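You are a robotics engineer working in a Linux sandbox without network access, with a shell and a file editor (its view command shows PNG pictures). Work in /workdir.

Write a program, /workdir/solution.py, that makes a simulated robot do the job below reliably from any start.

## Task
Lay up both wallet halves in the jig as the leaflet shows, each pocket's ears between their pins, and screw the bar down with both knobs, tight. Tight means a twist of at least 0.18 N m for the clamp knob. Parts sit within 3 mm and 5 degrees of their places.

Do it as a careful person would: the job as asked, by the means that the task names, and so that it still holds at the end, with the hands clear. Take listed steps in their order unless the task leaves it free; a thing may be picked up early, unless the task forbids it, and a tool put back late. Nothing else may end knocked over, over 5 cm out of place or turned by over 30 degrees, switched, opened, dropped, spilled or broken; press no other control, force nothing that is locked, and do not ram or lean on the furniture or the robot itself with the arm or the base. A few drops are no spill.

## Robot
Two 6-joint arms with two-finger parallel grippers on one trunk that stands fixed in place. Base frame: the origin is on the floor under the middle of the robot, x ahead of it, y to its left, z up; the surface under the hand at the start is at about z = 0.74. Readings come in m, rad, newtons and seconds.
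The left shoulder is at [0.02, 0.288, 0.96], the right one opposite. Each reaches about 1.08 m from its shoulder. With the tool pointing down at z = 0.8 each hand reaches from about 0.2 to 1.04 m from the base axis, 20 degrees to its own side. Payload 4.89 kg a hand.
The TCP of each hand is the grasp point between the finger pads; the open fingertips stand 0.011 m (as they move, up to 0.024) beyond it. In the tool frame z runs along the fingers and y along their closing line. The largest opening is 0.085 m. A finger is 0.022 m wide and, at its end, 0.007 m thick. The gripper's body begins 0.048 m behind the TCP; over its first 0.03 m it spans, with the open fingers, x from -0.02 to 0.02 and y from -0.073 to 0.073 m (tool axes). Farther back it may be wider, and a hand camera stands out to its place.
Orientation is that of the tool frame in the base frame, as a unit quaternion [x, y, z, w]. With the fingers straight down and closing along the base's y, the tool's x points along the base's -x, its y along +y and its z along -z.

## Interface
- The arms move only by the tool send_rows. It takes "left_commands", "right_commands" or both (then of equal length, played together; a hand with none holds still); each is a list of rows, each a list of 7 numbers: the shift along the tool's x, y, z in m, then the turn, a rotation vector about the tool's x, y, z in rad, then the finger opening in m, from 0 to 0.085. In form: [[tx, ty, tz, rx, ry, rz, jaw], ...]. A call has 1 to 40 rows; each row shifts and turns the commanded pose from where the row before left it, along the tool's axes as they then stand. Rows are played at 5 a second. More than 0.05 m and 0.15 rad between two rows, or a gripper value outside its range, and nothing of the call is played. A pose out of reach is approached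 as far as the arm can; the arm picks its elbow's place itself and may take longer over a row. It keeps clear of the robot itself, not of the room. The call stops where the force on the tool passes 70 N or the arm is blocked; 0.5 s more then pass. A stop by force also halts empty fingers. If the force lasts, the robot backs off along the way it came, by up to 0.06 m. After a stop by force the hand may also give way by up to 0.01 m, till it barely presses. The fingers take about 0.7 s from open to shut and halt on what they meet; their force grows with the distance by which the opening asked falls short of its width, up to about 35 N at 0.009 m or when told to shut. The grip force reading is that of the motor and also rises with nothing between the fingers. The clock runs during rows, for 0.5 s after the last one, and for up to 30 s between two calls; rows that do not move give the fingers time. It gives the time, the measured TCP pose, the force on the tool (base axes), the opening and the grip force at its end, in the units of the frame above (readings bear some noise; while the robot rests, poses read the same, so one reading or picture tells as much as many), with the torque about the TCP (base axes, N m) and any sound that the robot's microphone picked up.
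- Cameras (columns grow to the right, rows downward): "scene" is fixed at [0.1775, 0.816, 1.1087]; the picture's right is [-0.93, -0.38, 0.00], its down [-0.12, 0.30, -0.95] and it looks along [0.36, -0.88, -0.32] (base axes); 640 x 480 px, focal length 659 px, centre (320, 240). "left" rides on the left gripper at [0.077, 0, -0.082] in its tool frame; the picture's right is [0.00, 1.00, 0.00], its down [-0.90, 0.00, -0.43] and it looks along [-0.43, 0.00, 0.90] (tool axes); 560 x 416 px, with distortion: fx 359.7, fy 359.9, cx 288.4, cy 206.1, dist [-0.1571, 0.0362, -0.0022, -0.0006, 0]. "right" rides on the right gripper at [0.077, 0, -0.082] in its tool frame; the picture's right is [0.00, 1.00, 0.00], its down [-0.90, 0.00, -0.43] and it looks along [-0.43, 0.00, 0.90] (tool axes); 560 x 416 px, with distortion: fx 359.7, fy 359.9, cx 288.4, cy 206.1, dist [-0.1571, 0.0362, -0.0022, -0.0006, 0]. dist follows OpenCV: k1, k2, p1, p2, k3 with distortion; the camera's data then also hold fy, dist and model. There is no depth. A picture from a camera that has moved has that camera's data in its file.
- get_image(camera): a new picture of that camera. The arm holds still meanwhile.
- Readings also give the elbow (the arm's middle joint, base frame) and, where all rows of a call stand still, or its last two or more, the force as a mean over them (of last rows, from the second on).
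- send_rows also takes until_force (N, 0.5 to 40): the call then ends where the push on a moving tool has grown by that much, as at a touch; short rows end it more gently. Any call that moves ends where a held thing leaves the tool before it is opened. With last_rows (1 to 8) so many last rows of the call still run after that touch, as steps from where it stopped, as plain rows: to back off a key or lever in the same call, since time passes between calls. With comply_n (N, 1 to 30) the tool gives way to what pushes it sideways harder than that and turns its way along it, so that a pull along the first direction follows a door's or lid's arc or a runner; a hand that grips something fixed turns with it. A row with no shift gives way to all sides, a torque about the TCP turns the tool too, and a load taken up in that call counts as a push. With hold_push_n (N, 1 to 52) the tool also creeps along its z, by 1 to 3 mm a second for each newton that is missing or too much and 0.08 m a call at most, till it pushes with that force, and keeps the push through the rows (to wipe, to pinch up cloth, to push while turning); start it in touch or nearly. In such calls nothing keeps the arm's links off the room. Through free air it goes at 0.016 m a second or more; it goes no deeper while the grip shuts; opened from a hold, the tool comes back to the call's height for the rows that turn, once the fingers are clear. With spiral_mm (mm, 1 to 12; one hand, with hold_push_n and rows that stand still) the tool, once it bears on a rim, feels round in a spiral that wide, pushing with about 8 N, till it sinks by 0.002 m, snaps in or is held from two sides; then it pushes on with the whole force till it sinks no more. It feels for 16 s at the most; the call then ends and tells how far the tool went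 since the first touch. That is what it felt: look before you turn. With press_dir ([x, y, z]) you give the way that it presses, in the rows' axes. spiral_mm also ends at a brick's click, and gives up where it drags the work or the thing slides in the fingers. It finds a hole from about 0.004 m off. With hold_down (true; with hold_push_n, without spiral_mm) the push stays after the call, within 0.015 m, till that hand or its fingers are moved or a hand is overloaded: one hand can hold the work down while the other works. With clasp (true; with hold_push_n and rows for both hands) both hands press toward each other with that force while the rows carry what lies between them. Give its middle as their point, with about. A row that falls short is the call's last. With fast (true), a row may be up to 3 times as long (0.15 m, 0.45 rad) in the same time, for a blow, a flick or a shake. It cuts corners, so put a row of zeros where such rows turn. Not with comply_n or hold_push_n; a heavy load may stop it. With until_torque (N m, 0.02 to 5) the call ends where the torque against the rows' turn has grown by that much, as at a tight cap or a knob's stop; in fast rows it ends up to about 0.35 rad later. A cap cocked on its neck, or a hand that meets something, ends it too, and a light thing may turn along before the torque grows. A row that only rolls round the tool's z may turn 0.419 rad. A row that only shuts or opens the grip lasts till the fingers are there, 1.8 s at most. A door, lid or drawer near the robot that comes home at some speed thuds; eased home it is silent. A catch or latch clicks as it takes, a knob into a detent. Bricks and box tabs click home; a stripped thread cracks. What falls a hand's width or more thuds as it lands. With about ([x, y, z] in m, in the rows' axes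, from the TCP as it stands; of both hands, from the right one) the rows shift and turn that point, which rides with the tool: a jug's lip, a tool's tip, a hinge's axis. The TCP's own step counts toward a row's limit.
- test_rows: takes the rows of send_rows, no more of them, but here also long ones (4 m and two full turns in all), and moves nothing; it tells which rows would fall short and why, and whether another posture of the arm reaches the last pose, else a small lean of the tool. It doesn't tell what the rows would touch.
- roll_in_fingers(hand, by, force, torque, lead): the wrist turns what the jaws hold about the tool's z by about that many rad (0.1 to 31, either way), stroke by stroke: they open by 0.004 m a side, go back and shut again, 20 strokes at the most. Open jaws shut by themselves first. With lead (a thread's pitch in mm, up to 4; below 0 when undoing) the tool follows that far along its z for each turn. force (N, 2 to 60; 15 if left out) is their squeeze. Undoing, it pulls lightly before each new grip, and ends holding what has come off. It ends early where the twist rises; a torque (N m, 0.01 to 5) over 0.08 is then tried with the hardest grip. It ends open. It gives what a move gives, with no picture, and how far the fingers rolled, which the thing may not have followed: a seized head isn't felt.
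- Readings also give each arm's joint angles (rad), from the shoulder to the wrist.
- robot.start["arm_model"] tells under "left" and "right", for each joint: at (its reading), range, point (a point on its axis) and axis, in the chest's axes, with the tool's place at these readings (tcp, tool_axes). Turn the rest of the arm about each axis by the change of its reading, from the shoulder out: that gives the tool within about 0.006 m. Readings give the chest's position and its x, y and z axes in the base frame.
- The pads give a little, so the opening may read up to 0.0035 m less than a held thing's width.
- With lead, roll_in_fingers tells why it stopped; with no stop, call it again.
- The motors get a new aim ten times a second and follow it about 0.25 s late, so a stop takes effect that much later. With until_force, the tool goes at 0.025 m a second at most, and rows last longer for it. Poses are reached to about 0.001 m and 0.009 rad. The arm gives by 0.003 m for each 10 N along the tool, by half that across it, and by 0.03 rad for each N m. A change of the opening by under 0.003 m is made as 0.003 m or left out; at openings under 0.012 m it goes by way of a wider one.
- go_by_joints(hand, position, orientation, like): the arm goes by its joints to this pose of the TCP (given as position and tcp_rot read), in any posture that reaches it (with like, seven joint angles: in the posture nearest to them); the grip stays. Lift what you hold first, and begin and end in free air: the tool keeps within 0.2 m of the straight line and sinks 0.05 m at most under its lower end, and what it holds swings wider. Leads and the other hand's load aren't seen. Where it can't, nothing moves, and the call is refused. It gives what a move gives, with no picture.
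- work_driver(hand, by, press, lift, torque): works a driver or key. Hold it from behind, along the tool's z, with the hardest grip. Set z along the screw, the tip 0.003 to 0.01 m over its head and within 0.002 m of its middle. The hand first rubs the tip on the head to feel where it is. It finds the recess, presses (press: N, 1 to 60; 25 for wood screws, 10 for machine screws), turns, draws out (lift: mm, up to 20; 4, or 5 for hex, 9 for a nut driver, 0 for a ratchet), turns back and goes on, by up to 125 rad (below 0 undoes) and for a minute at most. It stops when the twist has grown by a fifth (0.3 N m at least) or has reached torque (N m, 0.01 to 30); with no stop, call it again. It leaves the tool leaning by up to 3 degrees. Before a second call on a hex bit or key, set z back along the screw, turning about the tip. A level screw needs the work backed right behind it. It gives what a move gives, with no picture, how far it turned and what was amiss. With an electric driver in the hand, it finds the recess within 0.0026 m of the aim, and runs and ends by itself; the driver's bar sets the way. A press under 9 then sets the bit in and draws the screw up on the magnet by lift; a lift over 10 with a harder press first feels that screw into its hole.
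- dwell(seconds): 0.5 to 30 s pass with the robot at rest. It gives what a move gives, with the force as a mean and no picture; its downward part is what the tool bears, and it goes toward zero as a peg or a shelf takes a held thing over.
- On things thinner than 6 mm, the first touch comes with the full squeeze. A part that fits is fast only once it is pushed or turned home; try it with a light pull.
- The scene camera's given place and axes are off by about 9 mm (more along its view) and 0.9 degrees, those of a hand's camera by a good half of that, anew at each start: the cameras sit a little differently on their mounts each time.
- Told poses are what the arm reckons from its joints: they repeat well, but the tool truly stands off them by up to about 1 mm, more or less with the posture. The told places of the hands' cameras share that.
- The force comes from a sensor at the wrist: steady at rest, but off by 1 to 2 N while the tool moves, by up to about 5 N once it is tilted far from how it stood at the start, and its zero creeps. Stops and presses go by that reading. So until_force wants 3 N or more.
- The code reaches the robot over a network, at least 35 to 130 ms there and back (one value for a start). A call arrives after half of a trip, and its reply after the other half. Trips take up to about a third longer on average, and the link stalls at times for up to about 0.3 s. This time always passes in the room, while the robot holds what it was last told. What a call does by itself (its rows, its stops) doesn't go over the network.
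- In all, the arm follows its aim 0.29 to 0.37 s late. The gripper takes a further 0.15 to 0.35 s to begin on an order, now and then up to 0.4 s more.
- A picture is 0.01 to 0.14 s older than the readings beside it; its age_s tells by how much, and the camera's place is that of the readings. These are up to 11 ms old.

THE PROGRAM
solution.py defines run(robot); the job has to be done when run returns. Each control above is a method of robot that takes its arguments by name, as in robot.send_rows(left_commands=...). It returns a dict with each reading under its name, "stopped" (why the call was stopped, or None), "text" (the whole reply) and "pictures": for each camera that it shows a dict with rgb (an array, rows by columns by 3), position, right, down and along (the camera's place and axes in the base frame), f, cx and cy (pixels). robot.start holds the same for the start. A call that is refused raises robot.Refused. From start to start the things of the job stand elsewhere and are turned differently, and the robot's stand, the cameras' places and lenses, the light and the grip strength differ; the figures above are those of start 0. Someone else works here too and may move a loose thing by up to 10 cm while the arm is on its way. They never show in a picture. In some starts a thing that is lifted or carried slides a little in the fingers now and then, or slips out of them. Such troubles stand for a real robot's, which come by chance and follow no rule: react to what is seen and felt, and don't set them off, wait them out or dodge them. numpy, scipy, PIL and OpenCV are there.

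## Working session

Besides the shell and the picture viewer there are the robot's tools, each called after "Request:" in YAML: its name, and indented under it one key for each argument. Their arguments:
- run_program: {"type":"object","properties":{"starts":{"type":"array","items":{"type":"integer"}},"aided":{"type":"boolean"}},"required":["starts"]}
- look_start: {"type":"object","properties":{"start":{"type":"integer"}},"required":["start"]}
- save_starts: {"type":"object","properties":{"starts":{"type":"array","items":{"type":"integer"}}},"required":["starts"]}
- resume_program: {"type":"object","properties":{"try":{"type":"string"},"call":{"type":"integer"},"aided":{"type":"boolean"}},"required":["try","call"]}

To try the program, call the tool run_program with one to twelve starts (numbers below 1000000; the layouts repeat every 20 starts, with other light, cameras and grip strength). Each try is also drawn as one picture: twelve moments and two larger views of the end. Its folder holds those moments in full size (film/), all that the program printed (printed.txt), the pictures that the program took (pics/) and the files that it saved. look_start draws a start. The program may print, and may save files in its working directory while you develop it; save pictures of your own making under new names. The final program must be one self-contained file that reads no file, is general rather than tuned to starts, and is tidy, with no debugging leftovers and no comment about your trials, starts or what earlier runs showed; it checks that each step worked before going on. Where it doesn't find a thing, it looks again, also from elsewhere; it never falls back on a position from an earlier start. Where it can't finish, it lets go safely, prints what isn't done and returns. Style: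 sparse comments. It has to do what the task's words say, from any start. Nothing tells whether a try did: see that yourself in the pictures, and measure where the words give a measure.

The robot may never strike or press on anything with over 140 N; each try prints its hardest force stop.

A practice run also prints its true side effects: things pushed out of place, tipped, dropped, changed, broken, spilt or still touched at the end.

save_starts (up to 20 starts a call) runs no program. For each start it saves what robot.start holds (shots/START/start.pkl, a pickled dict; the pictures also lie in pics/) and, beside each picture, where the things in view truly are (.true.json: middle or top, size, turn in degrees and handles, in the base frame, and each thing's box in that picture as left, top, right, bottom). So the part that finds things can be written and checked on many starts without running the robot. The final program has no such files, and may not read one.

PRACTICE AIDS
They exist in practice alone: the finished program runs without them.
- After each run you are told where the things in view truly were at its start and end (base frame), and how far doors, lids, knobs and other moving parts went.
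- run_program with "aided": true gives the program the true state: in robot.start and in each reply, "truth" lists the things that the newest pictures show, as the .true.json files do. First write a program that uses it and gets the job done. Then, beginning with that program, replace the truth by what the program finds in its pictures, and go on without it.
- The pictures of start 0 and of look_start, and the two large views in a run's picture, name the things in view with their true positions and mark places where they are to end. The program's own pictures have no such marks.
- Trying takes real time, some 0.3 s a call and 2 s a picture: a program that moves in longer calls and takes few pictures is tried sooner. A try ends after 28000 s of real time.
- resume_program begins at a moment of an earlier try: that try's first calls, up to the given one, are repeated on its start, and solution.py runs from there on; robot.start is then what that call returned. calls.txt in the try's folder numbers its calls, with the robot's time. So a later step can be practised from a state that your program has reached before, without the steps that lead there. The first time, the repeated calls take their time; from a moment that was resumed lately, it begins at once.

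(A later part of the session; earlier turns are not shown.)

View /workdir/dev/m.png

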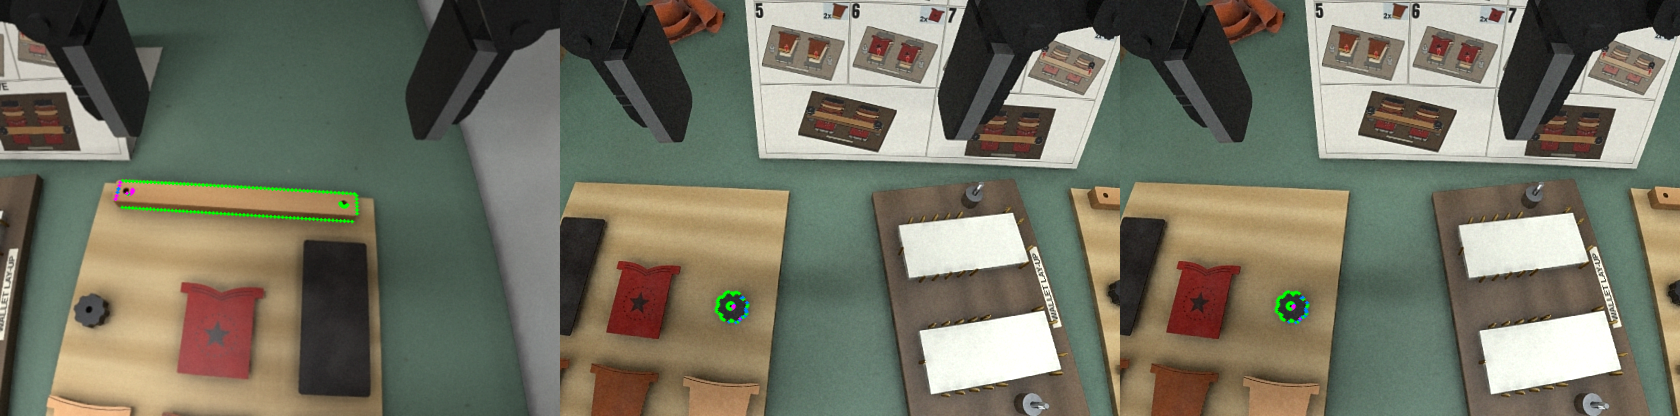

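```bash
cd /workdir; wc -l dev/src/*; cat dev/build.sh; cat dev/src/1_core.py
```

```text
  381 dev/src/1_core.py
   81 dev/src/2_models.py
   95 dev/src/3_arm.py
  322 dev/src/4_job.py
   56 dev/src/9_debug.py
  935 total
#!/bin/bash
# build.sh [final]
cd /workdir/dev
if [ "$1" = final ]; then cat src/[1-4]_*.py > ../solution.py; else cat src/[1-4]_*.py src/9_debug.py $1 > ../solution.py; fi
python -m pyflakes ../solution.py 2>/dev/null | grep -v redefinition; python -c "import ast;ast.parse(open('/workdir/solution.py').read())"; wc -l ../solution.py
"""Lay up both wallet halves in the jig and screw the clamp bar down.

Things are described by their edges, in millimetres: x runs toward the ears,
y to the left, z up from the underside. Poses are 4 x 4 matrices in metres.
"""
from collections import namedtuple
from dataclasses import dataclass, replace

import cv2
import numpy as np
from numpy.linalg import inv, norm
from scipy.ndimage import gaussian_filter1d
from scipy.spatial.transform import Rotation

MM = 0.001
TABLE = 0.74
BOARD = TABLE + 9 * MM
RISER = TABLE + 18 * MM


class Trouble(Exception):
    """A step went wrong."""


# Poses

def frame(x=0.0, y=0.0, z=0.0, yaw=0.0, pitch=0.0):
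    pose = np.eye(4)
    pose[:3, :3] = Rotation.from_euler('ZY', [yaw, pitch]).as_matrix()
    pose[:3, 3] = x, y, z
    return pose


def twist(vector):
    pose = np.eye(4)
    pose[:3, :3] = Rotation.from_rotvec(vector[3:]).as_matrix()
    pose[:3, 3] = vector[:3]
    return pose


def difference(a, b):
    """Shift and turn from pose a to pose b, in a's axes."""
    step = inv(a) @ b
    return np.r_[step[:3, 3], Rotation.from_matrix(step[:3, :3]).as_rotvec()]


def placed(pose, points):
    return points @ pose[:3, :3].T + pose[:3, 3]


def raised(pose, height):
    return frame(z=height) @ pose


def heading(pose):
    return np.arctan2(pose[1, 0], pose[0, 0])


def lean(pose):
    return np.arccos(min(1.0, abs(pose[2, 2])))


def wrap(angle, period=2 * np.pi):
    return (angle + period / 2) % period - period / 2


def unit(vectors):
    return vectors / (norm(vectors, axis=-1, keepdims=True) + 1e-12)


# A hand's pose is that of its TCP, with z up the fingers and x away from the camera.
TOOL = frame(pitch=np.pi)
MOUNT = TOOL @ frame(76.8 * MM, 0, -81.4 * MM, pitch=-np.radians(25.5)) @ frame(yaw=np.pi / 2)


# Shapes

def falling(profiles):
    """Drop per pixel along profiles that are sampled outward, every half pixel."""
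    return -2 * gaussian_filter1d(profiles, 1.6, axis=1, order=1, mode='nearest')


# A contrast rates each step of colour profiles as an edge; 1 is the faintest that counts.

def tint(red, green, blue, faintest):
    weights = unit(np.array([red, green, blue], float)) / faintest
    return lambda profiles: falling(profiles @ weights)


def any_colour(profiles):
    return norm(falling(profiles), axis=2) / 2.5


def black(profiles):
    """The background is brighter or, even in shadow, browner."""
    red, green, blue = profiles.transpose(2, 0, 1)
    return -falling(green + 200 * np.maximum(red - blue, 0) / (green + 10)) / 5


class Rim:
    """Silhouette of an upright prism with a counterclockwise outline; `near` includes the foot of its near side."""

    def __init__(self, outline, low, high, contrast, spacing=3.0, near=True, closed=True):
        corners = np.array([*outline, outline[0]] if closed else outline, float)
        points, tangents = [], []
        for a, b in zip(corners, corners[1:]):
            count = max(1, round(norm(b - a) / spacing))
            points += [a + (b - a) * (i + 0.5) / count for i in range(count)]
            tangents += [unit(b - a)] * count
        self.points = np.array(points) * MM
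        self.tangents = np.c_[tangents, np.zeros(len(points))]
        self.normals = np.cross(self.tangents, [0, 0, 1])
        self.sides = np.rint(np.arctan2(self.normals[:, 1], self.normals[:, 0]) * 2 / np.pi + 0.01) % 4
        if np.ptp(corners, axis=0).max() < 27:
            self.sides[:] = 0
        self.low, self.high, self.contrast, self.near = low * MM, high * MM, contrast, near

    def edges(self, eye):
        facing = ((eye[:2] - self.points) * self.normals[:, :2]).sum(1) > 0
        points = np.c_[self.points, np.where(facing, self.low, self.high)]
        return [column[~facing | self.near] for column in (points, self.tangents, self.normals, self.sides)]


class Posts:
    """Both flanks of upright round posts, at the given heights."""

    def __init__(self, places, radius, heights, contrast):
        self.axes = np.array([(*place, z) for place in places for z in heights]) * MM
        self.radius, self.contrast = radius * MM, contrast

    def edges(self, eye):
        flank = unit(np.cross(eye - self.axes, [0, 0, 1]))
        normals = np.r_[flank, -flank]
        points = np.r_[self.axes, self.axes] + normals * self.radius
        return [points, np.tile([0.0, 0.0, 1.0], (len(points), 1)), normals, np.zeros(len(points))]


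def oblong(x0, x1, y0, y1):
    return [(x0, y0), (x1, y0), (x1, y1), (x0, y1)]


def circle(x, y, radius, count=16):
    angles = np.arange(count) * 2 * np.pi / count
    return np.c_[x + radius * np.cos(angles), y + radius * np.sin(angles)]


def mirrored(half):
    """A closed outline from its right half, given from back to front."""
    return half + [(x, -y) for x, y in reversed(half) if y]


def box(x0, x1, y0, y1, z0, z1):
    return np.array([[x0, y0, z0], [x1, y1, z1]]) * MM


@dataclass(eq=False)
class Shape:
    name: str
    features: list
    solids: list        # boxes that hide what is behind the thing
    patches: list       # points on it, with limits for their brightness, redness and yellowness
    period: float = 2 * np.pi
    covers: tuple = ()  # blocks that ride on the thing and hide its own edges

    def edges(self, eye):
        """Points, tangents, outward normals and side numbers of the edges seen from `eye`."""
        rows = [feature.edges(eye) for feature in self.features]
        for i, row in enumerate(rows):
            row[3] = row[3] + 4 * i
        return [np.concatenate(column) for column in zip(*rows)]

    def blocks(self, pose):
        return [(pose, solid) for solid in self.solids]


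# Pictures

def fingertip(gap):
    """How far the fingertips stand beyond the TCP at this opening."""
    return np.sqrt(0.0575 ** 2 - (gap / 2 - 0.0057) ** 2) - 0.033


def gripper_blocks(hand, gap):
    y, z = gap / 2 / MM, -fingertip(gap) / MM
    solids = [box(-30, 30, -78, 78, 44, 70)]
    for sign in (1, -1):
        solids += [box(-12.5, 12.5, sign * (y - 1), sign * (y + 10), z - 1, z + 42),
                   box(-14, 14, sign * (y + 4), sign * (y + 20), z + 22, 50),
                   box(-20, 20, sign * (y + 4), sign * 76, z + 40, 50)]
    return [(hand, solid) for solid in solids]


Trace = namedtuple('Trace', 'points sides pixels across strength')


class View:
    """A hand camera's picture. `fix` leads from the camera's told pose to its true one."""

    def __init__(self, picture, fix, gap, balance=1.0):
        left, _, right = np.linalg.svd(np.array([picture[k] for k in ('right', 'down', 'along')]).T)
        self.told = frame(*picture['position'])
        self.told[:3, :3] = left @ right
        self.pose = self.told @ fix
        self.hand = self.told @ inv(MOUNT)
        self.blocks = gripper_blocks(self.hand, gap)
        self.image = np.float32(picture['rgb'] * balance)
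        self.focal = np.array([picture['f'], picture.get('fy', picture['f'])])
        self.centre = np.array([picture['cx'], picture['cy']])
        self.lens = picture.get('dist', np.zeros(5))

    def project(self, points, pose=None):
        q = placed(inv(self.pose if pose is None else pose), points)
        depth = np.maximum(q[..., 2], 1e-3)
        x, y = q[..., 0] / depth, q[..., 1] / depth
        k1, k2, p1, p2, k3 = self.lens
        r = x * x + y * y
        gain = 1 + r * (k1 + r * (k2 + r * k3))
        bent = np.stack([x * gain + 2 * p1 * x * y + p2 * (r + 2 * x * x),
                         y * gain + 2 * p2 * x * y + p1 * (r + 2 * y * y)], -1)
        return np.clip(bent * self.focal + self.centre, -1e4, 1e4)

    def sees(self, points, blocks=(), border=4):
        pixels = self.project(points)
        seen = ((pixels > border) & (pixels < np.array(self.image.shape[1::-1]) - 1 - border)).all(-1)
        for pose, solid in [*self.blocks, *blocks]:
            back = inv(pose)
            eye = placed(back, self.pose[:3, 3])
            shares = (solid - eye) / (placed(back, points) - eye + 1e-12)[..., None, :]
            enter, leave = shares.min(-2).max(-1), shares.max(-2).min(-1)
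            seen &= (enter > leave) | (enter > 1) | (leave < 0)
        return seen

    def sample(self, pixels):
        grid = pixels.reshape(len(pixels), -1, 2).astype(np.float32)
        colours = cv2.remap(self.image, grid, None, cv2.INTER_LINEAR, borderMode=cv2.BORDER_REPLICATE)
        return colours.reshape(*pixels.shape[:-1], 3)

    def trace(self, shape, pose, blocks, reach):
        """Look for each visible edge point of the shape within `reach` pixels of where it should be."""
        columns = shape.edges(placed(inv(pose), self.pose[:3, 3]))
        covers = [(pose @ place, solid) for place, solid in shape.covers]
        seen = self.sees(placed(pose, columns[0]), [*blocks, *covers])
        points, tangents, normals, sides = (column[seen] for column in columns)
        if not len(points):
            return Trace(points, sides, points[:, :2], points[:, :2], sides)
        pixels = self.project(placed(pose, points))
        along = unit(self.project(placed(pose, points + 0.1 * MM * tangents)) - pixels)
        across = along[:, ::-1] * [1, -1]
        outward = self.project(placed(pose, points + 0.1 * MM * normals)) - pixels
        across *= np.sign((outward * across).sum(1, keepdims=True))

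        steps = np.arange(-reach - 2, reach + 2.1, 0.5)
        line = pixels[:, None] + across[:, None] * steps[:, None]
        profile = sum(self.sample(line + along[:, None] * k) for k in (-1.5, 0, 1.5)) / 3
        response = np.concatenate([feature.contrast(profile[sides // 4 == i])
                                   for i, feature in enumerate(shape.features)])
        rows = np.arange(len(points))
        best = (response * np.exp(-0.7 * (steps / reach) ** 2) * (abs(steps) <= reach)).argmax(1)
        # The contrast picks the edge; the whole change of colour there gives its exact place.
        slope = falling(profile)
        change = (slope * unit(slope[rows, best])[:, None]).sum(2)
        peak = np.where(abs(np.arange(len(steps)) - best[:, None]) <= 2, change, -np.inf).argmax(1)
        before, at, after = (change[rows, peak + k] for k in (-1, 0, 1))
        offset = steps[peak] + 0.25 * (before - after) / np.minimum(before - 2 * at + after, -1e-6)
        strength = np.where((at >= before) & (at >= after), response[rows, best], 0)
        return Trace(points, sides, pixels + across * np.clip(offset, -20, 20)[:, None], across, strength)


# quality is the share of edge points found, averaged over the shape's sides.
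Fit = namedtuple('Fit', 'pose fix quality matched')

FLAT = np.array([30, 30, 0.02, 0.1, 0.1, 500]) * MM
NEARLY_FLAT = np.array([30, 30, 0.7, 3, 3, 500]) * MM
LOOSE = np.array([30, 30, 10, 100, 100, 500]) * MM
GRIPPED = np.array([10, 2, 10, 20, 300, 100]) * MM
MOUNTING = np.array([6, 6, 6, 12, 12, 12]) * MM
FIXED = np.full(6, 1e-6)


def fit(views, shape, guess, spread=FLAT, blocks=(), reaches=(9, 6, 4, 3, 3), fix_spread=FIXED):
    """Move the shape, and the camera's mount if free, until the edges lie on the pictures'."""
    prior = np.r_[spread, fix_spread] ** -2
    free = np.flatnonzero(prior < 1e11)
    cameras = [view.pose for view in views]
    state = np.zeros(12)

    def misses(state, traces):
        pose, fix = guess @ twist(state[:6]), twist(state[6:])
        return np.concatenate([((view.project(placed(pose, t.points), camera @ fix) - t.pixels) * t.across).sum(1)
                               for view, camera, t in zip(views, cameras, traces)])

    for reach in reaches:
        traces = [view.trace(shape, guess @ twist(state[:6]), blocks, reach) for view in views]
        strength = np.concatenate([trace.strength for trace in traces])
        trust = np.clip((strength - 1) / 2, 0, 1)
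        for _ in range(4):
            miss = misses(state, traces)
            slopes = np.array([misses(state + 1e-6 * np.eye(12)[i], traces) - miss for i in free]) / 1e-6
            weighted = slopes * trust / (1 + (miss / (0.33 * reach)) ** 2) ** 2
            state[free] -= np.linalg.solve(weighted @ slopes.T + np.diag(prior[free]),
                                           weighted @ miss + prior[free] * state[free])
        for view, camera in zip(views, cameras):
            view.pose = camera @ twist(state[6:])
    matched = (abs(misses(state, traces)) < 1.2) & (strength > 1)
    sides = np.concatenate([trace.sides for trace in traces])
    shares = [matched[sides == side].mean() for side in set(sides) if (sides == side).sum() >= 5]
    return Fit(guess @ twist(state[:6]), twist(state[6:]), np.mean(shares or [0]), matched.sum())


def has_colours(view, shape, pose):
    """Whether the shape's patches, as far as they show, have their brightness, redness and yellowness."""
    shown = 0
    for points, limits in shape.patches:
        points = placed(pose, np.array(points) * MM)
        points = points[view.sees(points)]
        if len(points):
            shown += 1
            red, green, blue = np.log(np.median(view.sample(view.project(points)), 0) + 8)
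            colour = np.exp((red + green + blue) / 3) - 8, red - green, green - blue
            if not all(low <= value <= high for value, (low, high) in zip(colour, limits)):
                return False
    return shown > 0


def edge_field(view, grid, height):
    """Edge directions, as doubled angles, in the picture laid flat on a level plane."""
    points = np.dstack([grid, np.full(grid.shape[:2], height)])
    flat = cv2.GaussianBlur(np.sqrt(view.sample(view.project(points))), (0, 0), 0.7)
    slope = np.gradient(flat, axis=0) + 1j * np.gradient(flat, axis=1)
    doubled = (slope ** 2).sum(2)
    doubled *= cv2.erode(view.sees(points).astype(np.uint8), np.ones((5, 5))) / (abs(doubled) + 0.15)
    return cv2.GaussianBlur(np.dstack([doubled.real, doubled.imag]).astype(np.float32), (0, 0), 0.8)


def candidates(view, shape, floor, count):
    """The poses on a level floor at which the shape's outline best meets the picture's edges."""
    rims = [feature for feature in shape.features if isinstance(feature, Rim)]
    radius = max(norm(rim.points, axis=1).max() for rim in rims)
    cell = np.clip(radius / 32, 1.3 * MM, 3 * MM)
    eye, along = view.pose[:3, 3], view.pose[:3, 2]
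    middle = eye + along * (floor - eye[2]) / along[2]
    axis = np.arange(-1, 1, cell / (eye[2] - floor)) * (eye[2] - floor)
    grid = np.stack(np.meshgrid(axis, axis, indexing='ij'), -1) + middle[:2]
    margin = int(radius / cell) + 2
    fields = {height: np.pad(edge_field(view, grid, floor + height), [(margin, margin)] * 2 + [(0, 0)])
              for height in {round(rim.high, 2): rim.high for rim in rims}.values()}

    yaws = np.linspace(0, shape.period, int(shape.period * radius / cell / 2) + 1, endpoint=False)
    scores = np.zeros((len(yaws), *grid.shape[:2]), np.float32)
    for score, yaw in zip(scores, yaws):
        turn = frame(yaw=yaw)[:2, :2]
        for height, edges in fields.items():
            template = np.zeros((2 * margin + 1, 2 * margin + 1, 2), np.float32)
            for rim in rims:
                if round(rim.high, 2) == round(height, 2):
                    cells = np.rint(rim.points @ turn.T / cell).astype(int) + margin
                    doubled = (rim.normals[:, :2] @ turn.T @ [1, 1j]) ** 2
                    template[cells[:, 0], cells[:, 1]] = np.c_[doubled.real, doubled.imag]
            score += cv2.matchTemplate(edges, template, cv2.TM_CCORR)

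    poses = []
    for _ in range(count):
        k, i, j = np.unravel_index(scores.argmax(), scores.shape)
        poses.append(frame(*grid[i, j], floor, yaws[k]))
        close = norm(grid - grid[i, j], axis=2) < 12 * MM
        scores[(abs(wrap(yaws - yaws[k], shape.period)) < 0.5)[:, None, None] & close] = -np.inf
    return poses


def search(view, shape, floor, least):
    """All sightings of the shape in the picture that reach this quality, the best first."""
    outline = shape.edges(np.array([0, 0, 1.0]))[0]
    sightings = []
    for pose in candidates(view, shape, floor, 10):
        flat = fit([view], shape, pose, FLAT)
        loose = fit([view], shape, flat.pose, LOOSE)
        found = loose if loose.quality > flat.quality + 0.05 else flat
        if (found.quality > least and view.sees(placed(found.pose, outline)).mean() > 0.6
                and has_colours(view, shape, found.pose)):
            sightings.append(found)
    return sorted(sightings, key=lambda found: -found.quality)
```

```bash
cd /workdir; cat dev/src/2_models.py dev/src/3_arm.py
```

```text
# The things

LEATHER = 1.6
BED_Y, BED_TOP = 56, 27
STUD_X, STUD_Y, STUD_TOP = -22, 110, 60
SPACER_TOP, BAR_TOP, THREAD_START = 35, 51, 57
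STUDS = [(STUD_X, STUD_Y), (STUD_X, -STUD_Y)]
PINS = [(x, bed + y) for bed in (BED_Y, -BED_Y) for x in (-57.9, 0.5, 14.5, 28.5, 42.5, 56.5)
        for y in (31.75, -31.75)]

JIG = Shape('jig', [
    *(Rim(oblong(-65.5, 69.5, y - 29.4, y + 29.4), 17, BED_TOP, tint(0, 0, 1, 3), 4) for y in (BED_Y, -BED_Y)),
    Rim(oblong(-89.85, 89.85, -134.7, 134.7), 0, 16.4, tint(1, -1, 0, 1), 4, near=False),
    Rim(oblong(-86, -75.6, -45.1, 45.1), 17, 17, tint(1, 1, 1, 6)),
    *(Rim(circle(x, y, 10.1, 24), 17, SPACER_TOP, tint(-1, 0, 2, 1.5), near=False) for x, y in STUDS),
    Posts(PINS, 1.25, (31, 34.5), tint(0, 1, -1, 1.5)),
], [box(-65, 69, y - 29, y + 29, 17, 26.5) for y in (BED_Y, -BED_Y)]
    + [box(x - 3, x + 3, y - 3, y + 3, 17, STUD_TOP) for x, y in STUDS],
    [([(x, 0, 17) for x in (-65, -45, 10, 30, 50, 70)], ((20, 125), (0.0, 0.4), (0.0, 0.4)))])

GREY = (-0.2, 0.26), (-0.2, 0.22)
ON_TOP = [(x, y, LEATHER) for x in (-24, 12, 22) for y in (-17, 17)]
BAND = [(-43, -20.5), (-29, -22.25), (-29, 22.25), (-43, 20.5)]
SKIVED = mirrored([(-29, -22.25), (33, -30), (33, -37.5), (43, -37.5), (43, -30), (41.7, -18), (41, 0)])
TOOLED = mirrored([(-39, -30), (29, -30), (29, -37.5), (39, -37.5), (39, -30), (38.3, -20), (36, -10), (32, 0)])
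STAR = circle(0, 0, 1, 10) * np.tile([[13], [5.3]], (5, 1)) - [5, 0]
GEAR = [r * np.array([np.cos(a), np.sin(a)]) for notch in range(0, 360, 45)
        for a, r in zip(np.radians([-13.5, -8, 0, 8, 13.5]) + np.radians(notch), (15, 13.45, 12.8, 13.45, 15))]

LINING = Shape('lining', [Rim(oblong(-68, 68, -30, 30), 0, LEATHER, black)],
               [box(-69, 69, -31, 31, 0, LEATHER)], [(ON_TOP, ((5, 70), *GREY))], np.pi)
TAN = Shape('tan pocket', [Rim(SKIVED, LEATHER, LEATHER, tint(1, -1.2, 0, 1), closed=False),
                           Rim(BAND, LEATHER, LEATHER, tint(1, 0.3, -1.3, 1))],
            [box(-44, 44, -31, 31, 0, LEATHER), box(32, 44, -38.5, 38.5, 0, LEATHER)],
            [(ON_TOP, ((20, 115), (0.39, 0.9), (0.15, 0.95)))])
NATURAL = Shape('natural pocket', [Rim(SKIVED, 0, LEATHER, tint(1, 0, 0, 2), closed=False), Rim(BAND, 0, LEATHER, tint(1, 1, 1, 2.5))],
                TAN.solids, [(ON_TOP, ((70, 230), (0.1, 0.39), (0.1, 0.5)))])
RED = Shape('red pocket', [Rim(TOOLED, 0, LEATHER, tint(1, -2, 0, 1.5)), Rim(STAR, LEATHER, LEATHER, tint(-1, 0, 0, 3), 4)],
            [box(-40, 40, -31, 31, 0, LEATHER), box(28, 40, -38.5, 38.5, 0, LEATHER)],
            [(ON_TOP, ((15, 125), (0.4, 1.6), (-0.2, 0.35)))])
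BAR = Shape('clamp bar', [Rim(oblong(-123, 123, -12, 12), 0.4, 15.6, any_colour, 4),
                          *(Rim(circle(x, 0, 3.5, 24)[::-1], 16, 16, tint(1, 1, 1, 8), near=False) for x in (STUD_Y, -STUD_Y))],
            [box(-124, 124, -13, 13, 0, 16)],
            [([(x, 0, 16) for x in range(-95, 96, 10)], ((55, 220), (0.1, 0.5), (0.1, 0.6)))], np.pi)
KNOB = Shape('knob', [Rim(GEAR, 4, 16, black), Rim(circle(0, 0, 3.2)[::-1], 16, 16, tint(0, 0, 1, 2))],
             [box(-16, 16, -16, 16, 0, 16)], [([(x, y, 16) for x, y in circle(0, 0, 8, 8)], ((5, 125), *GREY))],
             np.pi / 4)


@dataclass(eq=False)
class Part:
    """A shape with the way to handle it."""
    shape: Shape
    rest: float     # the height it lies on at first
    width: float    # between the fingers
    grip_x: float   # where the fingers take it
    tips: float     # height of the fingertips over its underside
    entry: float    # its underside clears the pins or studs at this height in the jig
    lowest: float   # the fingertips go no deeper into the jig than this
    slack: float    # no corner of it may end farther over or under its place

    @property
    def grip(self):
        return frame(self.grip_x, 0, self.tips + fingertip(self.width))


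def part_of(shape, rest, *millimetres):
    return Part(shape, rest, *np.array(millimetres) * MM)


LINING_PART = part_of(LINING, RISER, 60, -22, -4, 44, BED_TOP + 1, 3.5)
TAN_PART = part_of(TAN, RISER, 75, 34, -5, 44, 19, 3)
NATURAL_PART = part_of(NATURAL, RISER, 75, 34, -5, 44, 19, 3)
RED_PART = part_of(RED, RISER, 75, 30, -5, 44, 19, 3)
BAR_PART = part_of(BAR, BOARD, 24, -42, 3, 64, SPACER_TOP + 1, 6)
KNOB_PART = part_of(KNOB, BOARD, 28, 0, 3, 64, BAR_TOP + 1, 4)

# The leaflet's layers, bottom first, each with the x of its middle in the jig.
LAYERS = [(LINING_PART, 2), (TAN_PART, 11.5), (NATURAL_PART, -2.5), (TAN_PART, -16.5), (RED_PART, -26.5)]


# The arms

OPEN = 0.085
CLEAR = TABLE + 0.14
JITTER = np.array([1.2, 1.2, 1.2, 11, 11, 11]) * MM


class Arm:
    """`pose` is the commanded pose, from which rows count. The arm follows it to within JITTER."""

    def __init__(self, robot, name):
        self.robot, self.name = robot, name
        self.side = 1 if name == 'left' else -1
        self.reply = robot.start
        self.bias = np.zeros(3)
        self.pose = self.measured()
        self.jaw = OPEN
        self.fix, self.balance = np.eye(4), 1.0

    def read(self, what):
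        return np.array(self.reply[f'{self.name}_{what}'])

    def measured(self):
        tool = frame(*self.read('position') - self.bias)
        tool[:3, :3] = Rotation.from_quat(self.read('tcp_rot')).as_matrix()
        return tool @ inv(TOOL)

    def reconcile(self, seen, gain):
        miss = difference(self.pose, seen)
        self.pose = seen if norm(miss[3:]) > 0.05 else self.pose @ twist(miss * np.where(abs(miss) > JITTER, 1, gain))

    def unwound(self, pose):
        """The pose's yaw, counted the way that the wrist can turn there, and its remaining tilt."""
        bearing = np.arctan2(pose[1, 3] - 0.288 * self.side, pose[0, 3] - 0.02)
        yaw = bearing + wrap(heading(pose) - bearing)
        return np.r_[yaw, Rotation.from_matrix((frame(yaw=-yaw) @ pose)[:3, :3]).as_rotvec()]

    def send(self, steps, **options):
        rows = [[*map(float, step), float(self.jaw)] for step in steps]
        for first in range(0, len(rows), 40):
            self.reply = self.robot.send_rows(**{f'{self.name}_commands': rows[first:first + 40]}, **options)
            if self.reply['stopped']:
                break

    def move(self, target, step=0.04, touch=None):
        """Go straight to the target, or only till a push of `touch` newtons. Tell whether it got there."""
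        start, end = (np.r_[pose[:3, 3], self.unwound(pose)] for pose in (self.pose, target))
        count = max(norm((end - start)[:3]) / step, abs(end - start)[3:].sum() / min(0.13, 5 * step), 1)
        if touch:
            shares = np.linspace(0, 1, int(np.ceil(count)) + 1)
        else:
            shares = (1 - np.cos(np.linspace(0, np.pi, int(np.ceil(count * np.pi / 2)) + 1))) / 2
        path = [frame(*at[:4]) @ twist(np.r_[0, 0, 0, at[4:]]) @ TOOL for at in start + np.outer(shares, end - start)]
        steps = [difference(a, b) for a, b in zip(path, path[1:])]
        self.send(steps + [np.zeros(6)], **({'until_force': touch} if touch else {}))
        miss = difference(target, self.measured())
        arrived = not self.reply['stopped'] and norm(miss[:3]) < 6 * MM and norm(miss[3:]) < 0.05
        self.pose = target
        if not arrived:
            self.reconcile(self.measured(), 0)
        return arrived

    def go(self, target, step=0.04):
        if not self.move(target, step):
            raise Trouble(f'the {self.name} hand did not get there ({self.reply["stopped"] or "out of reach"})')

    def rise(self, height, step=0.02):
        if self.pose[2, 3] < height:
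            self.move(raised(self.pose, height - self.pose[2, 3]), step)

    def travel(self, target):
        self.rise(CLEAR)
        self.move(target)

    def grip(self, opening):
        self.jaw = np.clip(opening, 0, OPEN)
        self.send([np.zeros(6)])

    def holds(self, part):
        return abs(self.read('finger_gap') - part.width - 0.5 * MM) < 3.5 * MM

    def roll(self, angle, torque):
        """Screw the thing between the fingers in. Tell whether the twist reached `torque`."""
        self.reply = self.robot.roll_in_fingers(hand=self.name, by=angle, force=15, torque=torque, lead=1.0)
        self.pose, self.jaw = self.measured(), float(self.read('finger_gap'))
        return 'rose to the torque' in (self.reply['stopped'] or '')

    def look(self):
        picture = self.robot.get_image(camera=self.name)['pictures'][self.name]
        view = View(picture, self.fix, float(self.read('finger_gap')), self.balance)
        self.bias = self.read('position') - view.hand[:3, 3]
        self.reconcile(view.hand, np.repeat([0.3, 0.15], 3))
        return view
```

```bash
cd /workdir; cat dev/src/4_job.py
```

```text
# The job

OVERVIEW = TABLE + 0.32
CARRY = TABLE + 0.1
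ATTEMPTS = 6
TWISTS = 0.25, 0.3, 0.35
JIG_LOOKOUTS = [(0.55, 0), (0.45, -0.1), (0.68, -0.1), (0.68, 0.15), (0.45, 0.15), (0.55, 0.35)]
# These count from the jig, with y toward the arm's own side.
PART_LOOKOUTS = [(-0.08, 0.32), (-0.02, 0.3), (-0.08, 0.14), (-0.16, 0.34), (-0.06, 0.46)]
OVER_JIG = (-0.06, 0)


def upright(pose, height):
    return frame(pose[0, 3], pose[1, 3], height, heading(pose))


def turned_toward(pose, shape, yaw):
    """Of the poses that look alike for this shape, the one that heads nearest to `yaw`."""
    return pose @ frame(yaw=shape.period * round(wrap(yaw - heading(pose)) / shape.period))


def best_fit(views, part, guess, spread, least):
    """Fit a part that may have shifted, or swung about the line between the fingers; None if it is not there."""
    fits = [fit(views, part.shape, guess, spread)]
    if fits[0].quality < 0.9:
        pivot = frame(part.grip_x)
        turns = [frame(pitch=pitch) for pitch in np.radians([4, -4, 9, -9, 15, -15, 22, -22, 30, -30])]
        turns += [frame(yaw=yaw) for yaw in np.radians([11, -11, 22]) if part is KNOB_PART]
        fits += [fit(views, part.shape, guess @ pivot @ turn @ inv(pivot), spread) for turn in turns]
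        fits.append(fit(views, part.shape, guess, spread, reaches=(24, 16, 10, 6, 4, 3, 3)))
    found = max(fits, key=lambda found: found.quality + 0.05 * (found is fits[0]))
    return found.pose if found.quality > least and has_colours(views[-1], part.shape, found.pose) else None


def lies_at(part, pose, place):
    (x0, y0, _), (x1, y1, _) = part.shape.solids[0]
    corners = np.array([(x, y, 0) for x in (x0, x1) for y in (y0, y1)])
    heights = placed(inv(place) @ pose, corners)[:, 2]
    return norm((pose - place)[:2, 3]) < 2.2 * MM and abs(heights).max() < part.slack


class Job:
    def __init__(self, robot):
        self.arms = [Arm(robot, 'left'), Arm(robot, 'right')]
        self.jig = None
        self.laid = []
        self.taken = None

    # The jig

    def laden_jig(self):
        things = [(JIG, np.eye(4)), *self.laid]
        return replace(JIG, covers=[block for shape, place in things for block in shape.blocks(place)])

    def find_jig(self, arm):
        near = [] if self.jig is None else [self.jig[:2, 3] + OVER_JIG]
        for x, y in near + [(x, y * arm.side) for x, y in JIG_LOOKOUTS]:
            arm.travel(frame(x, y, OVERVIEW))
            found = search(arm.look(), self.laden_jig(), TABLE, 0.6)
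            if found:
                self.jig = upright(found[0].pose, TABLE)
                return True
        return False

    def calibrate(self, arm):
        """Find the camera's true mount and its white from views of the empty jig."""
        views = []
        for yaw, pitch, distance, y in [(0, 0.3, 0.27, 0), (-1.4, 0.15, 0.26, 0), (0, -0.2, 0.22, 0.04),
                                        (1.4, 0.15, 0.26, 0), (0, 0, 0.2, -0.04)]:
            hand = frame(yaw=yaw * arm.side, pitch=pitch)
            aim = self.jig[:3, 3] + [0, y * arm.side, BED_TOP * MM]
            arm.move(frame(*aim - placed(hand @ MOUNT, np.array([0, 0, distance]))) @ hand)
            views.append(arm.look())
        found = fit(views, self.laden_jig(), self.jig, FLAT, (), (24, 16, 10, 6, 4, 3, 3), MOUNTING)
        if found.quality < 0.75:
            return False
        arm.fix, self.jig = found.fix, found.pose
        beds = placed(self.jig, np.array([(x, y, BED_TOP) for x in (-40, -20, 0) for y in (BED_Y, -BED_Y)]) * MM)
        white = np.median(views[0].sample(views[0].project(beds)), 0)
        arm.balance = white.mean() / white
        return True

    def track_jig(self, views, blocks):
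        """The jig's pose as these very pictures show it."""
        found = fit(views, self.laden_jig(), self.jig, NEARLY_FLAT, blocks)
        if found.quality < 0.5 or found.matched < 30:
            raise Trouble('the jig is not where it was')
        self.jig = upright(found.pose, TABLE)
        return found.pose

    def look_from(self, arm, lookout):
        x, y = (0.6, 0) if self.jig is None else self.jig[:2, 3]
        arm.travel(frame(x + lookout[0], y + lookout[1] * arm.side, OVERVIEW))

    def park(self, arm):
        self.look_from(arm, PART_LOOKOUTS[0])

    def survey(self):
        self.park(self.arms[1])
        for arm in self.arms:
            if not any(self.find_jig(arm) and self.calibrate(arm) for _ in range(3)):
                raise Trouble(f'the {arm.name} camera did not find the jig')
            self.park(arm)

    # Taking a part

    def find(self, arm, part, lookouts):
        """The pose of such a part that is not laid yet, or None."""
        for lookout in lookouts:
            self.look_from(arm, lookout)
            view = arm.look()
            laid = [view.project((self.jig @ place)[:3, 3]) for shape, place in self.laid if shape is part.shape]
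            for floor in (TABLE + 35 * MM, part.rest) if lookout is OVER_JIG else (part.rest,):
                for found in search(view, part.shape, floor, 0.78):
                    if all(norm(view.project(found.pose[:3, 3]) - pixel) > 14 for pixel in laid):
                        return found.pose
        return None

    def look_closely(self, arm, part, guess):
        view = arm.look()
        pose = best_fit([view], part, guess, LOOSE, 0.68)
        if pose is None:
            raise Trouble(f'the {part.shape.name} is not where it was')
        for floor in (part.rest, TABLE, BOARD):
            if abs(pose[2, 3] - floor) < 3 * MM and lean(pose) < 0.05:
                return fit([view], part.shape, upright(pose, floor), FLAT).pose, view
        return pose, view

    def take(self, arm, part, pose):
        """Grip the part and lift it. Return its pose in the hand."""
        pose = turned_toward(pose, part.shape, -0.6 * arm.side if part is BAR_PART else 0)
        arm.jaw = min(OPEN, part.width + 16 * MM)
        arm.go(raised(pose @ part.grip, 45 * MM))
        pose, view = self.look_closely(arm, part, pose)
        arm.go(raised(pose @ part.grip, 30 * MM), 0.01)
        for _ in range(3):
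            if not arm.move(pose @ part.grip, 4 * MM, touch=6):
                raise Trouble(f'the fingers met something beside the {part.shape.name}')
            pose, view = self.look_closely(arm, part, pose)
            miss = difference(pose @ part.grip, arm.pose)
            if norm(miss[:3]) < 1.2 * MM and norm(miss[3:]) < 0.04:
                break
            if norm(miss[:3]) > 5 * MM or norm(miss[3:]) > 0.15:
                raise Trouble(f'the {part.shape.name} has moved')
        self.taken = arm, part, arm.pose
        arm.grip(part.width - 9 * MM)
        if arm.holds(part):
            arm.move(raised(arm.pose, CARRY - pose[2, 3]), 0.015)
        if not arm.holds(part):
            raise Trouble(f'the {part.shape.name} is not in the fingers')
        return inv(view.hand) @ pose

    def release(self, arm, part):
        arm.grip(part.width + 8 * MM)
        self.taken = None

    def let_go(self):
        """Put back whatever is held where it was taken, and free the fingers."""
        if self.taken:
            arm, part, origin = self.taken
            if arm.holds(part) and norm((arm.pose - origin)[:3, 3]) > 3 * MM:
                above = raised(origin, CARRY - part.rest)
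                arm.rise(above[2, 3])
                arm.move(above, 0.025)
                arm.move(raised(origin, 25 * MM), 0.015)
                arm.move(origin, 2 * MM, touch=4)
            self.release(arm, part)

    # Setting a part into the jig

    def see_hold(self, arm, part, hold):
        """Take a picture. Return it, and how the part sits in the hand now."""
        if not arm.holds(part):
            raise Trouble(f'the {part.shape.name} slipped out')
        view = arm.look()
        pose = best_fit([view], part, view.hand @ hold, GRIPPED, 0.55)
        if pose is None:
            raise Trouble(f'the {part.shape.name} is not seen in the fingers')
        hold = inv(view.hand) @ pose
        return view, hold @ frame(yaw=-heading(hold)) if part is KNOB_PART else hold

    def align(self, arm, part, target, hold, tolerance):
        """Bring the held part near `target` in the jig. Return its hold and the jig's pose, seen in one picture."""
        jig = self.jig
        for _ in range(4):
            hand = jig @ target @ inv(hold)
            arm.go(hand, 0.025)
            view, hold = self.see_hold(arm, part, hold)
            jig = self.track_jig([view], part.shape.blocks(view.hand @ hold))
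            miss = difference(jig @ target, hand @ hold)
            if norm(miss[:3]) + 0.06 * norm(miss[3:]) < tolerance:
                return hold, jig
        raise Trouble(f'the {part.shape.name} could not be lined up')

    def insert(self, arm, part, place, hold):
        """Carry the held part over its place and lower it in."""
        high = raised(place, CARRY - TABLE - place[2, 3])
        entry = raised(place, part.entry - place[2, 3])
        back = (self.jig @ high @ inv(hold))[0, 3] - arm.pose[0, 3]
        if back < -0.03:
            arm.move(frame(back) @ arm.pose, 0.025)
        hold, jig = self.align(arm, part, high, hold, 6 * MM)
        for x, y in [(0, 0), (0, 0), (0.7, 0), (-0.7, 0), (0, 0.7), (0, -0.7)]:
            shift = frame(x * MM, y * MM)
            hold, jig = self.align(arm, part, shift @ entry, hold, 2 * MM)
            above = jig @ shift @ entry @ inv(hold)
            depth = min(part.entry - place[2, 3], (inv(jig) @ above)[2, 3] - fingertip(part.width) - part.lowest)
            arm.go(above, 4 * MM)
            arm.move(raised(above, -depth), 1.5 * MM, touch=6)
            short = arm.measured()[2, 3] - (above[2, 3] - depth)
            before = hold
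            _, hold = self.see_hold(arm, part, hold)
            swing = difference(before, hold)
            if short < 2 * MM and abs(swing[2]) < 2 * MM and abs(swing[4]) < 0.04:
                return
            arm.move(raised(above, 2 * MM + 0.09 * abs(swing[4])), 5 * MM)
        raise Trouble(f'the {part.shape.name} does not go down into its place')

    def inspect(self, arm, part, place):
        """Look at the part in the jig, from more sides if it seems amiss. Return its pose there, or None."""
        views, lies = [], None
        for x, y, z in [(0, 0, 0.055), (-0.02, 0.06, 0.08), (-0.02, -0.06, 0.08)]:
            arm.go(self.jig @ place @ part.grip @ frame(x, y, z), 0.02 if arm.pose[2, 3] < CLEAR else 0.04)
            views.append(arm.look())
            pose = best_fit(views, part, self.jig @ place, LOOSE, 0.6)
            jig = self.track_jig(views, part.shape.blocks(self.jig @ place if pose is None else pose))
            lies = None if pose is None else inv(jig) @ pose
            if lies is not None and lies_at(part, lies, place):
                break
        return lies

    def install(self, arm, part, place):
        """Bring a part into its place. Return the arm that did it."""
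        lookouts, pose = [*PART_LOOKOUTS, OVER_JIG], None
        for attempts_left in reversed(range(ATTEMPTS)):
            try:
                if pose is None:
                    pose = self.find(arm, part, lookouts)
                if pose is None:
                    self.park(arm)
                    arm = self.arms[arm is self.arms[0]]
                    raise Trouble(f'no {part.shape.name} was found')
                if part is BAR_PART:
                    place = inv(self.jig) @ turned_toward(self.jig @ place, BAR, -0.6 * arm.side)
                self.insert(arm, part, place, self.take(arm, part, pose))
                self.release(arm, part)
                arm.rise(arm.pose[2, 3] + 30 * MM, 0.01)
                lies = self.inspect(arm, part, place)
                if lies is None or not (attempts_left or lies_at(part, lies, place)):
                    raise Trouble(f'the {part.shape.name} does not lie in its place')
                if lies_at(part, lies, place):
                    self.laid.append((part.shape, place))
                    return arm
                pose = self.jig @ lies
            except Trouble:
                if not attempts_left:
                    raise
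                self.let_go()
                self.find_jig(arm)
                lookouts, pose = [OVER_JIG, *PART_LOOKOUTS], None

    # The knobs

    def fasten(self, arm, seat):
        """Screw the knob on its stud down to its seat on the bar, and tighten it."""
        tight = False
        for _ in range(4):
            arm.jaw = KNOB_PART.width + 16 * MM
            lies = self.inspect(arm, KNOB_PART, raised(seat, 3 * MM))
            if lies is None or norm((lies - seat)[:2, 3]) > 4 * MM:
                raise Trouble('the knob is not on its stud')
            gap = max(0, lies[2, 3] - seat[2, 3])
            if tight and gap < 2.5 * MM:
                return
            hand = self.jig @ raised(seat, gap) @ KNOB_PART.grip
            arm.go(raised(hand, 25 * MM), 0.015)
            if not arm.move(hand, 3 * MM, touch=6):
                raise Trouble('the fingers met something beside the knob')
            tight = any(arm.roll(15, TWISTS[0]) for _ in range(4))
            for torque in TWISTS[1:]:
                arm.roll(0.6, torque)
            arm.rise(arm.pose[2, 3] + 30 * MM, 0.01)
        raise Trouble('the knob does not get tight')

    def clamp(self, arm, seat):
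        self.fasten(self.install(arm, KNOB_PART, raised(seat, (THREAD_START - BAR_TOP - 0.5) * MM)), seat)

    def steps(self):
        """The leaflet's steps, each as its name, its action and that action's arguments."""
        ahead = 1 if np.cos(heading(self.jig)) > -0.3 else -1
        steps = [(f'{arm.name} layer {level + 1} ({part.shape.name})', self.install, arm, part,
                  frame(x * MM, ahead * arm.side * BED_Y * MM, (BED_TOP + level * LEATHER) * MM))
                 for level, (part, x) in enumerate(LAYERS) for arm in self.arms]
        steps.append(('clamp bar', self.install, self.arms[1], BAR_PART,
                      frame(STUD_X * MM, 0, (SPACER_TOP + 0.7) * MM, np.pi / 2)))
        seats = [frame(STUD_X * MM, ahead * arm.side * STUD_Y * MM, BAR_TOP * MM) for arm in self.arms]
        steps += [(f'{arm.name} knob', self.clamp, arm, seat) for arm, seat in zip(self.arms, seats)]
        return steps + [('last check of the left knob', self.fasten, self.arms[0], seats[0])]

    def clear(self):
        for arm in self.arms:
            if arm.pose[2, 3] < OVERVIEW - 0.01:
                self.park(arm)


def run(robot):
    job = Job(robot)
    steps = [('the whole lay-up',)]
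    try:
        job.survey()
        steps = job.steps()
        while steps:
            _, action, *arguments = steps[0]
            action(*arguments)
            steps.pop(0)
            job.clear()
    except (Trouble, robot.Refused) as trouble:
        print(f'Stopped: {trouble}. Not done: {", ".join(step[0] for step in steps)}.')
        job.let_go()
        job.clear()
```

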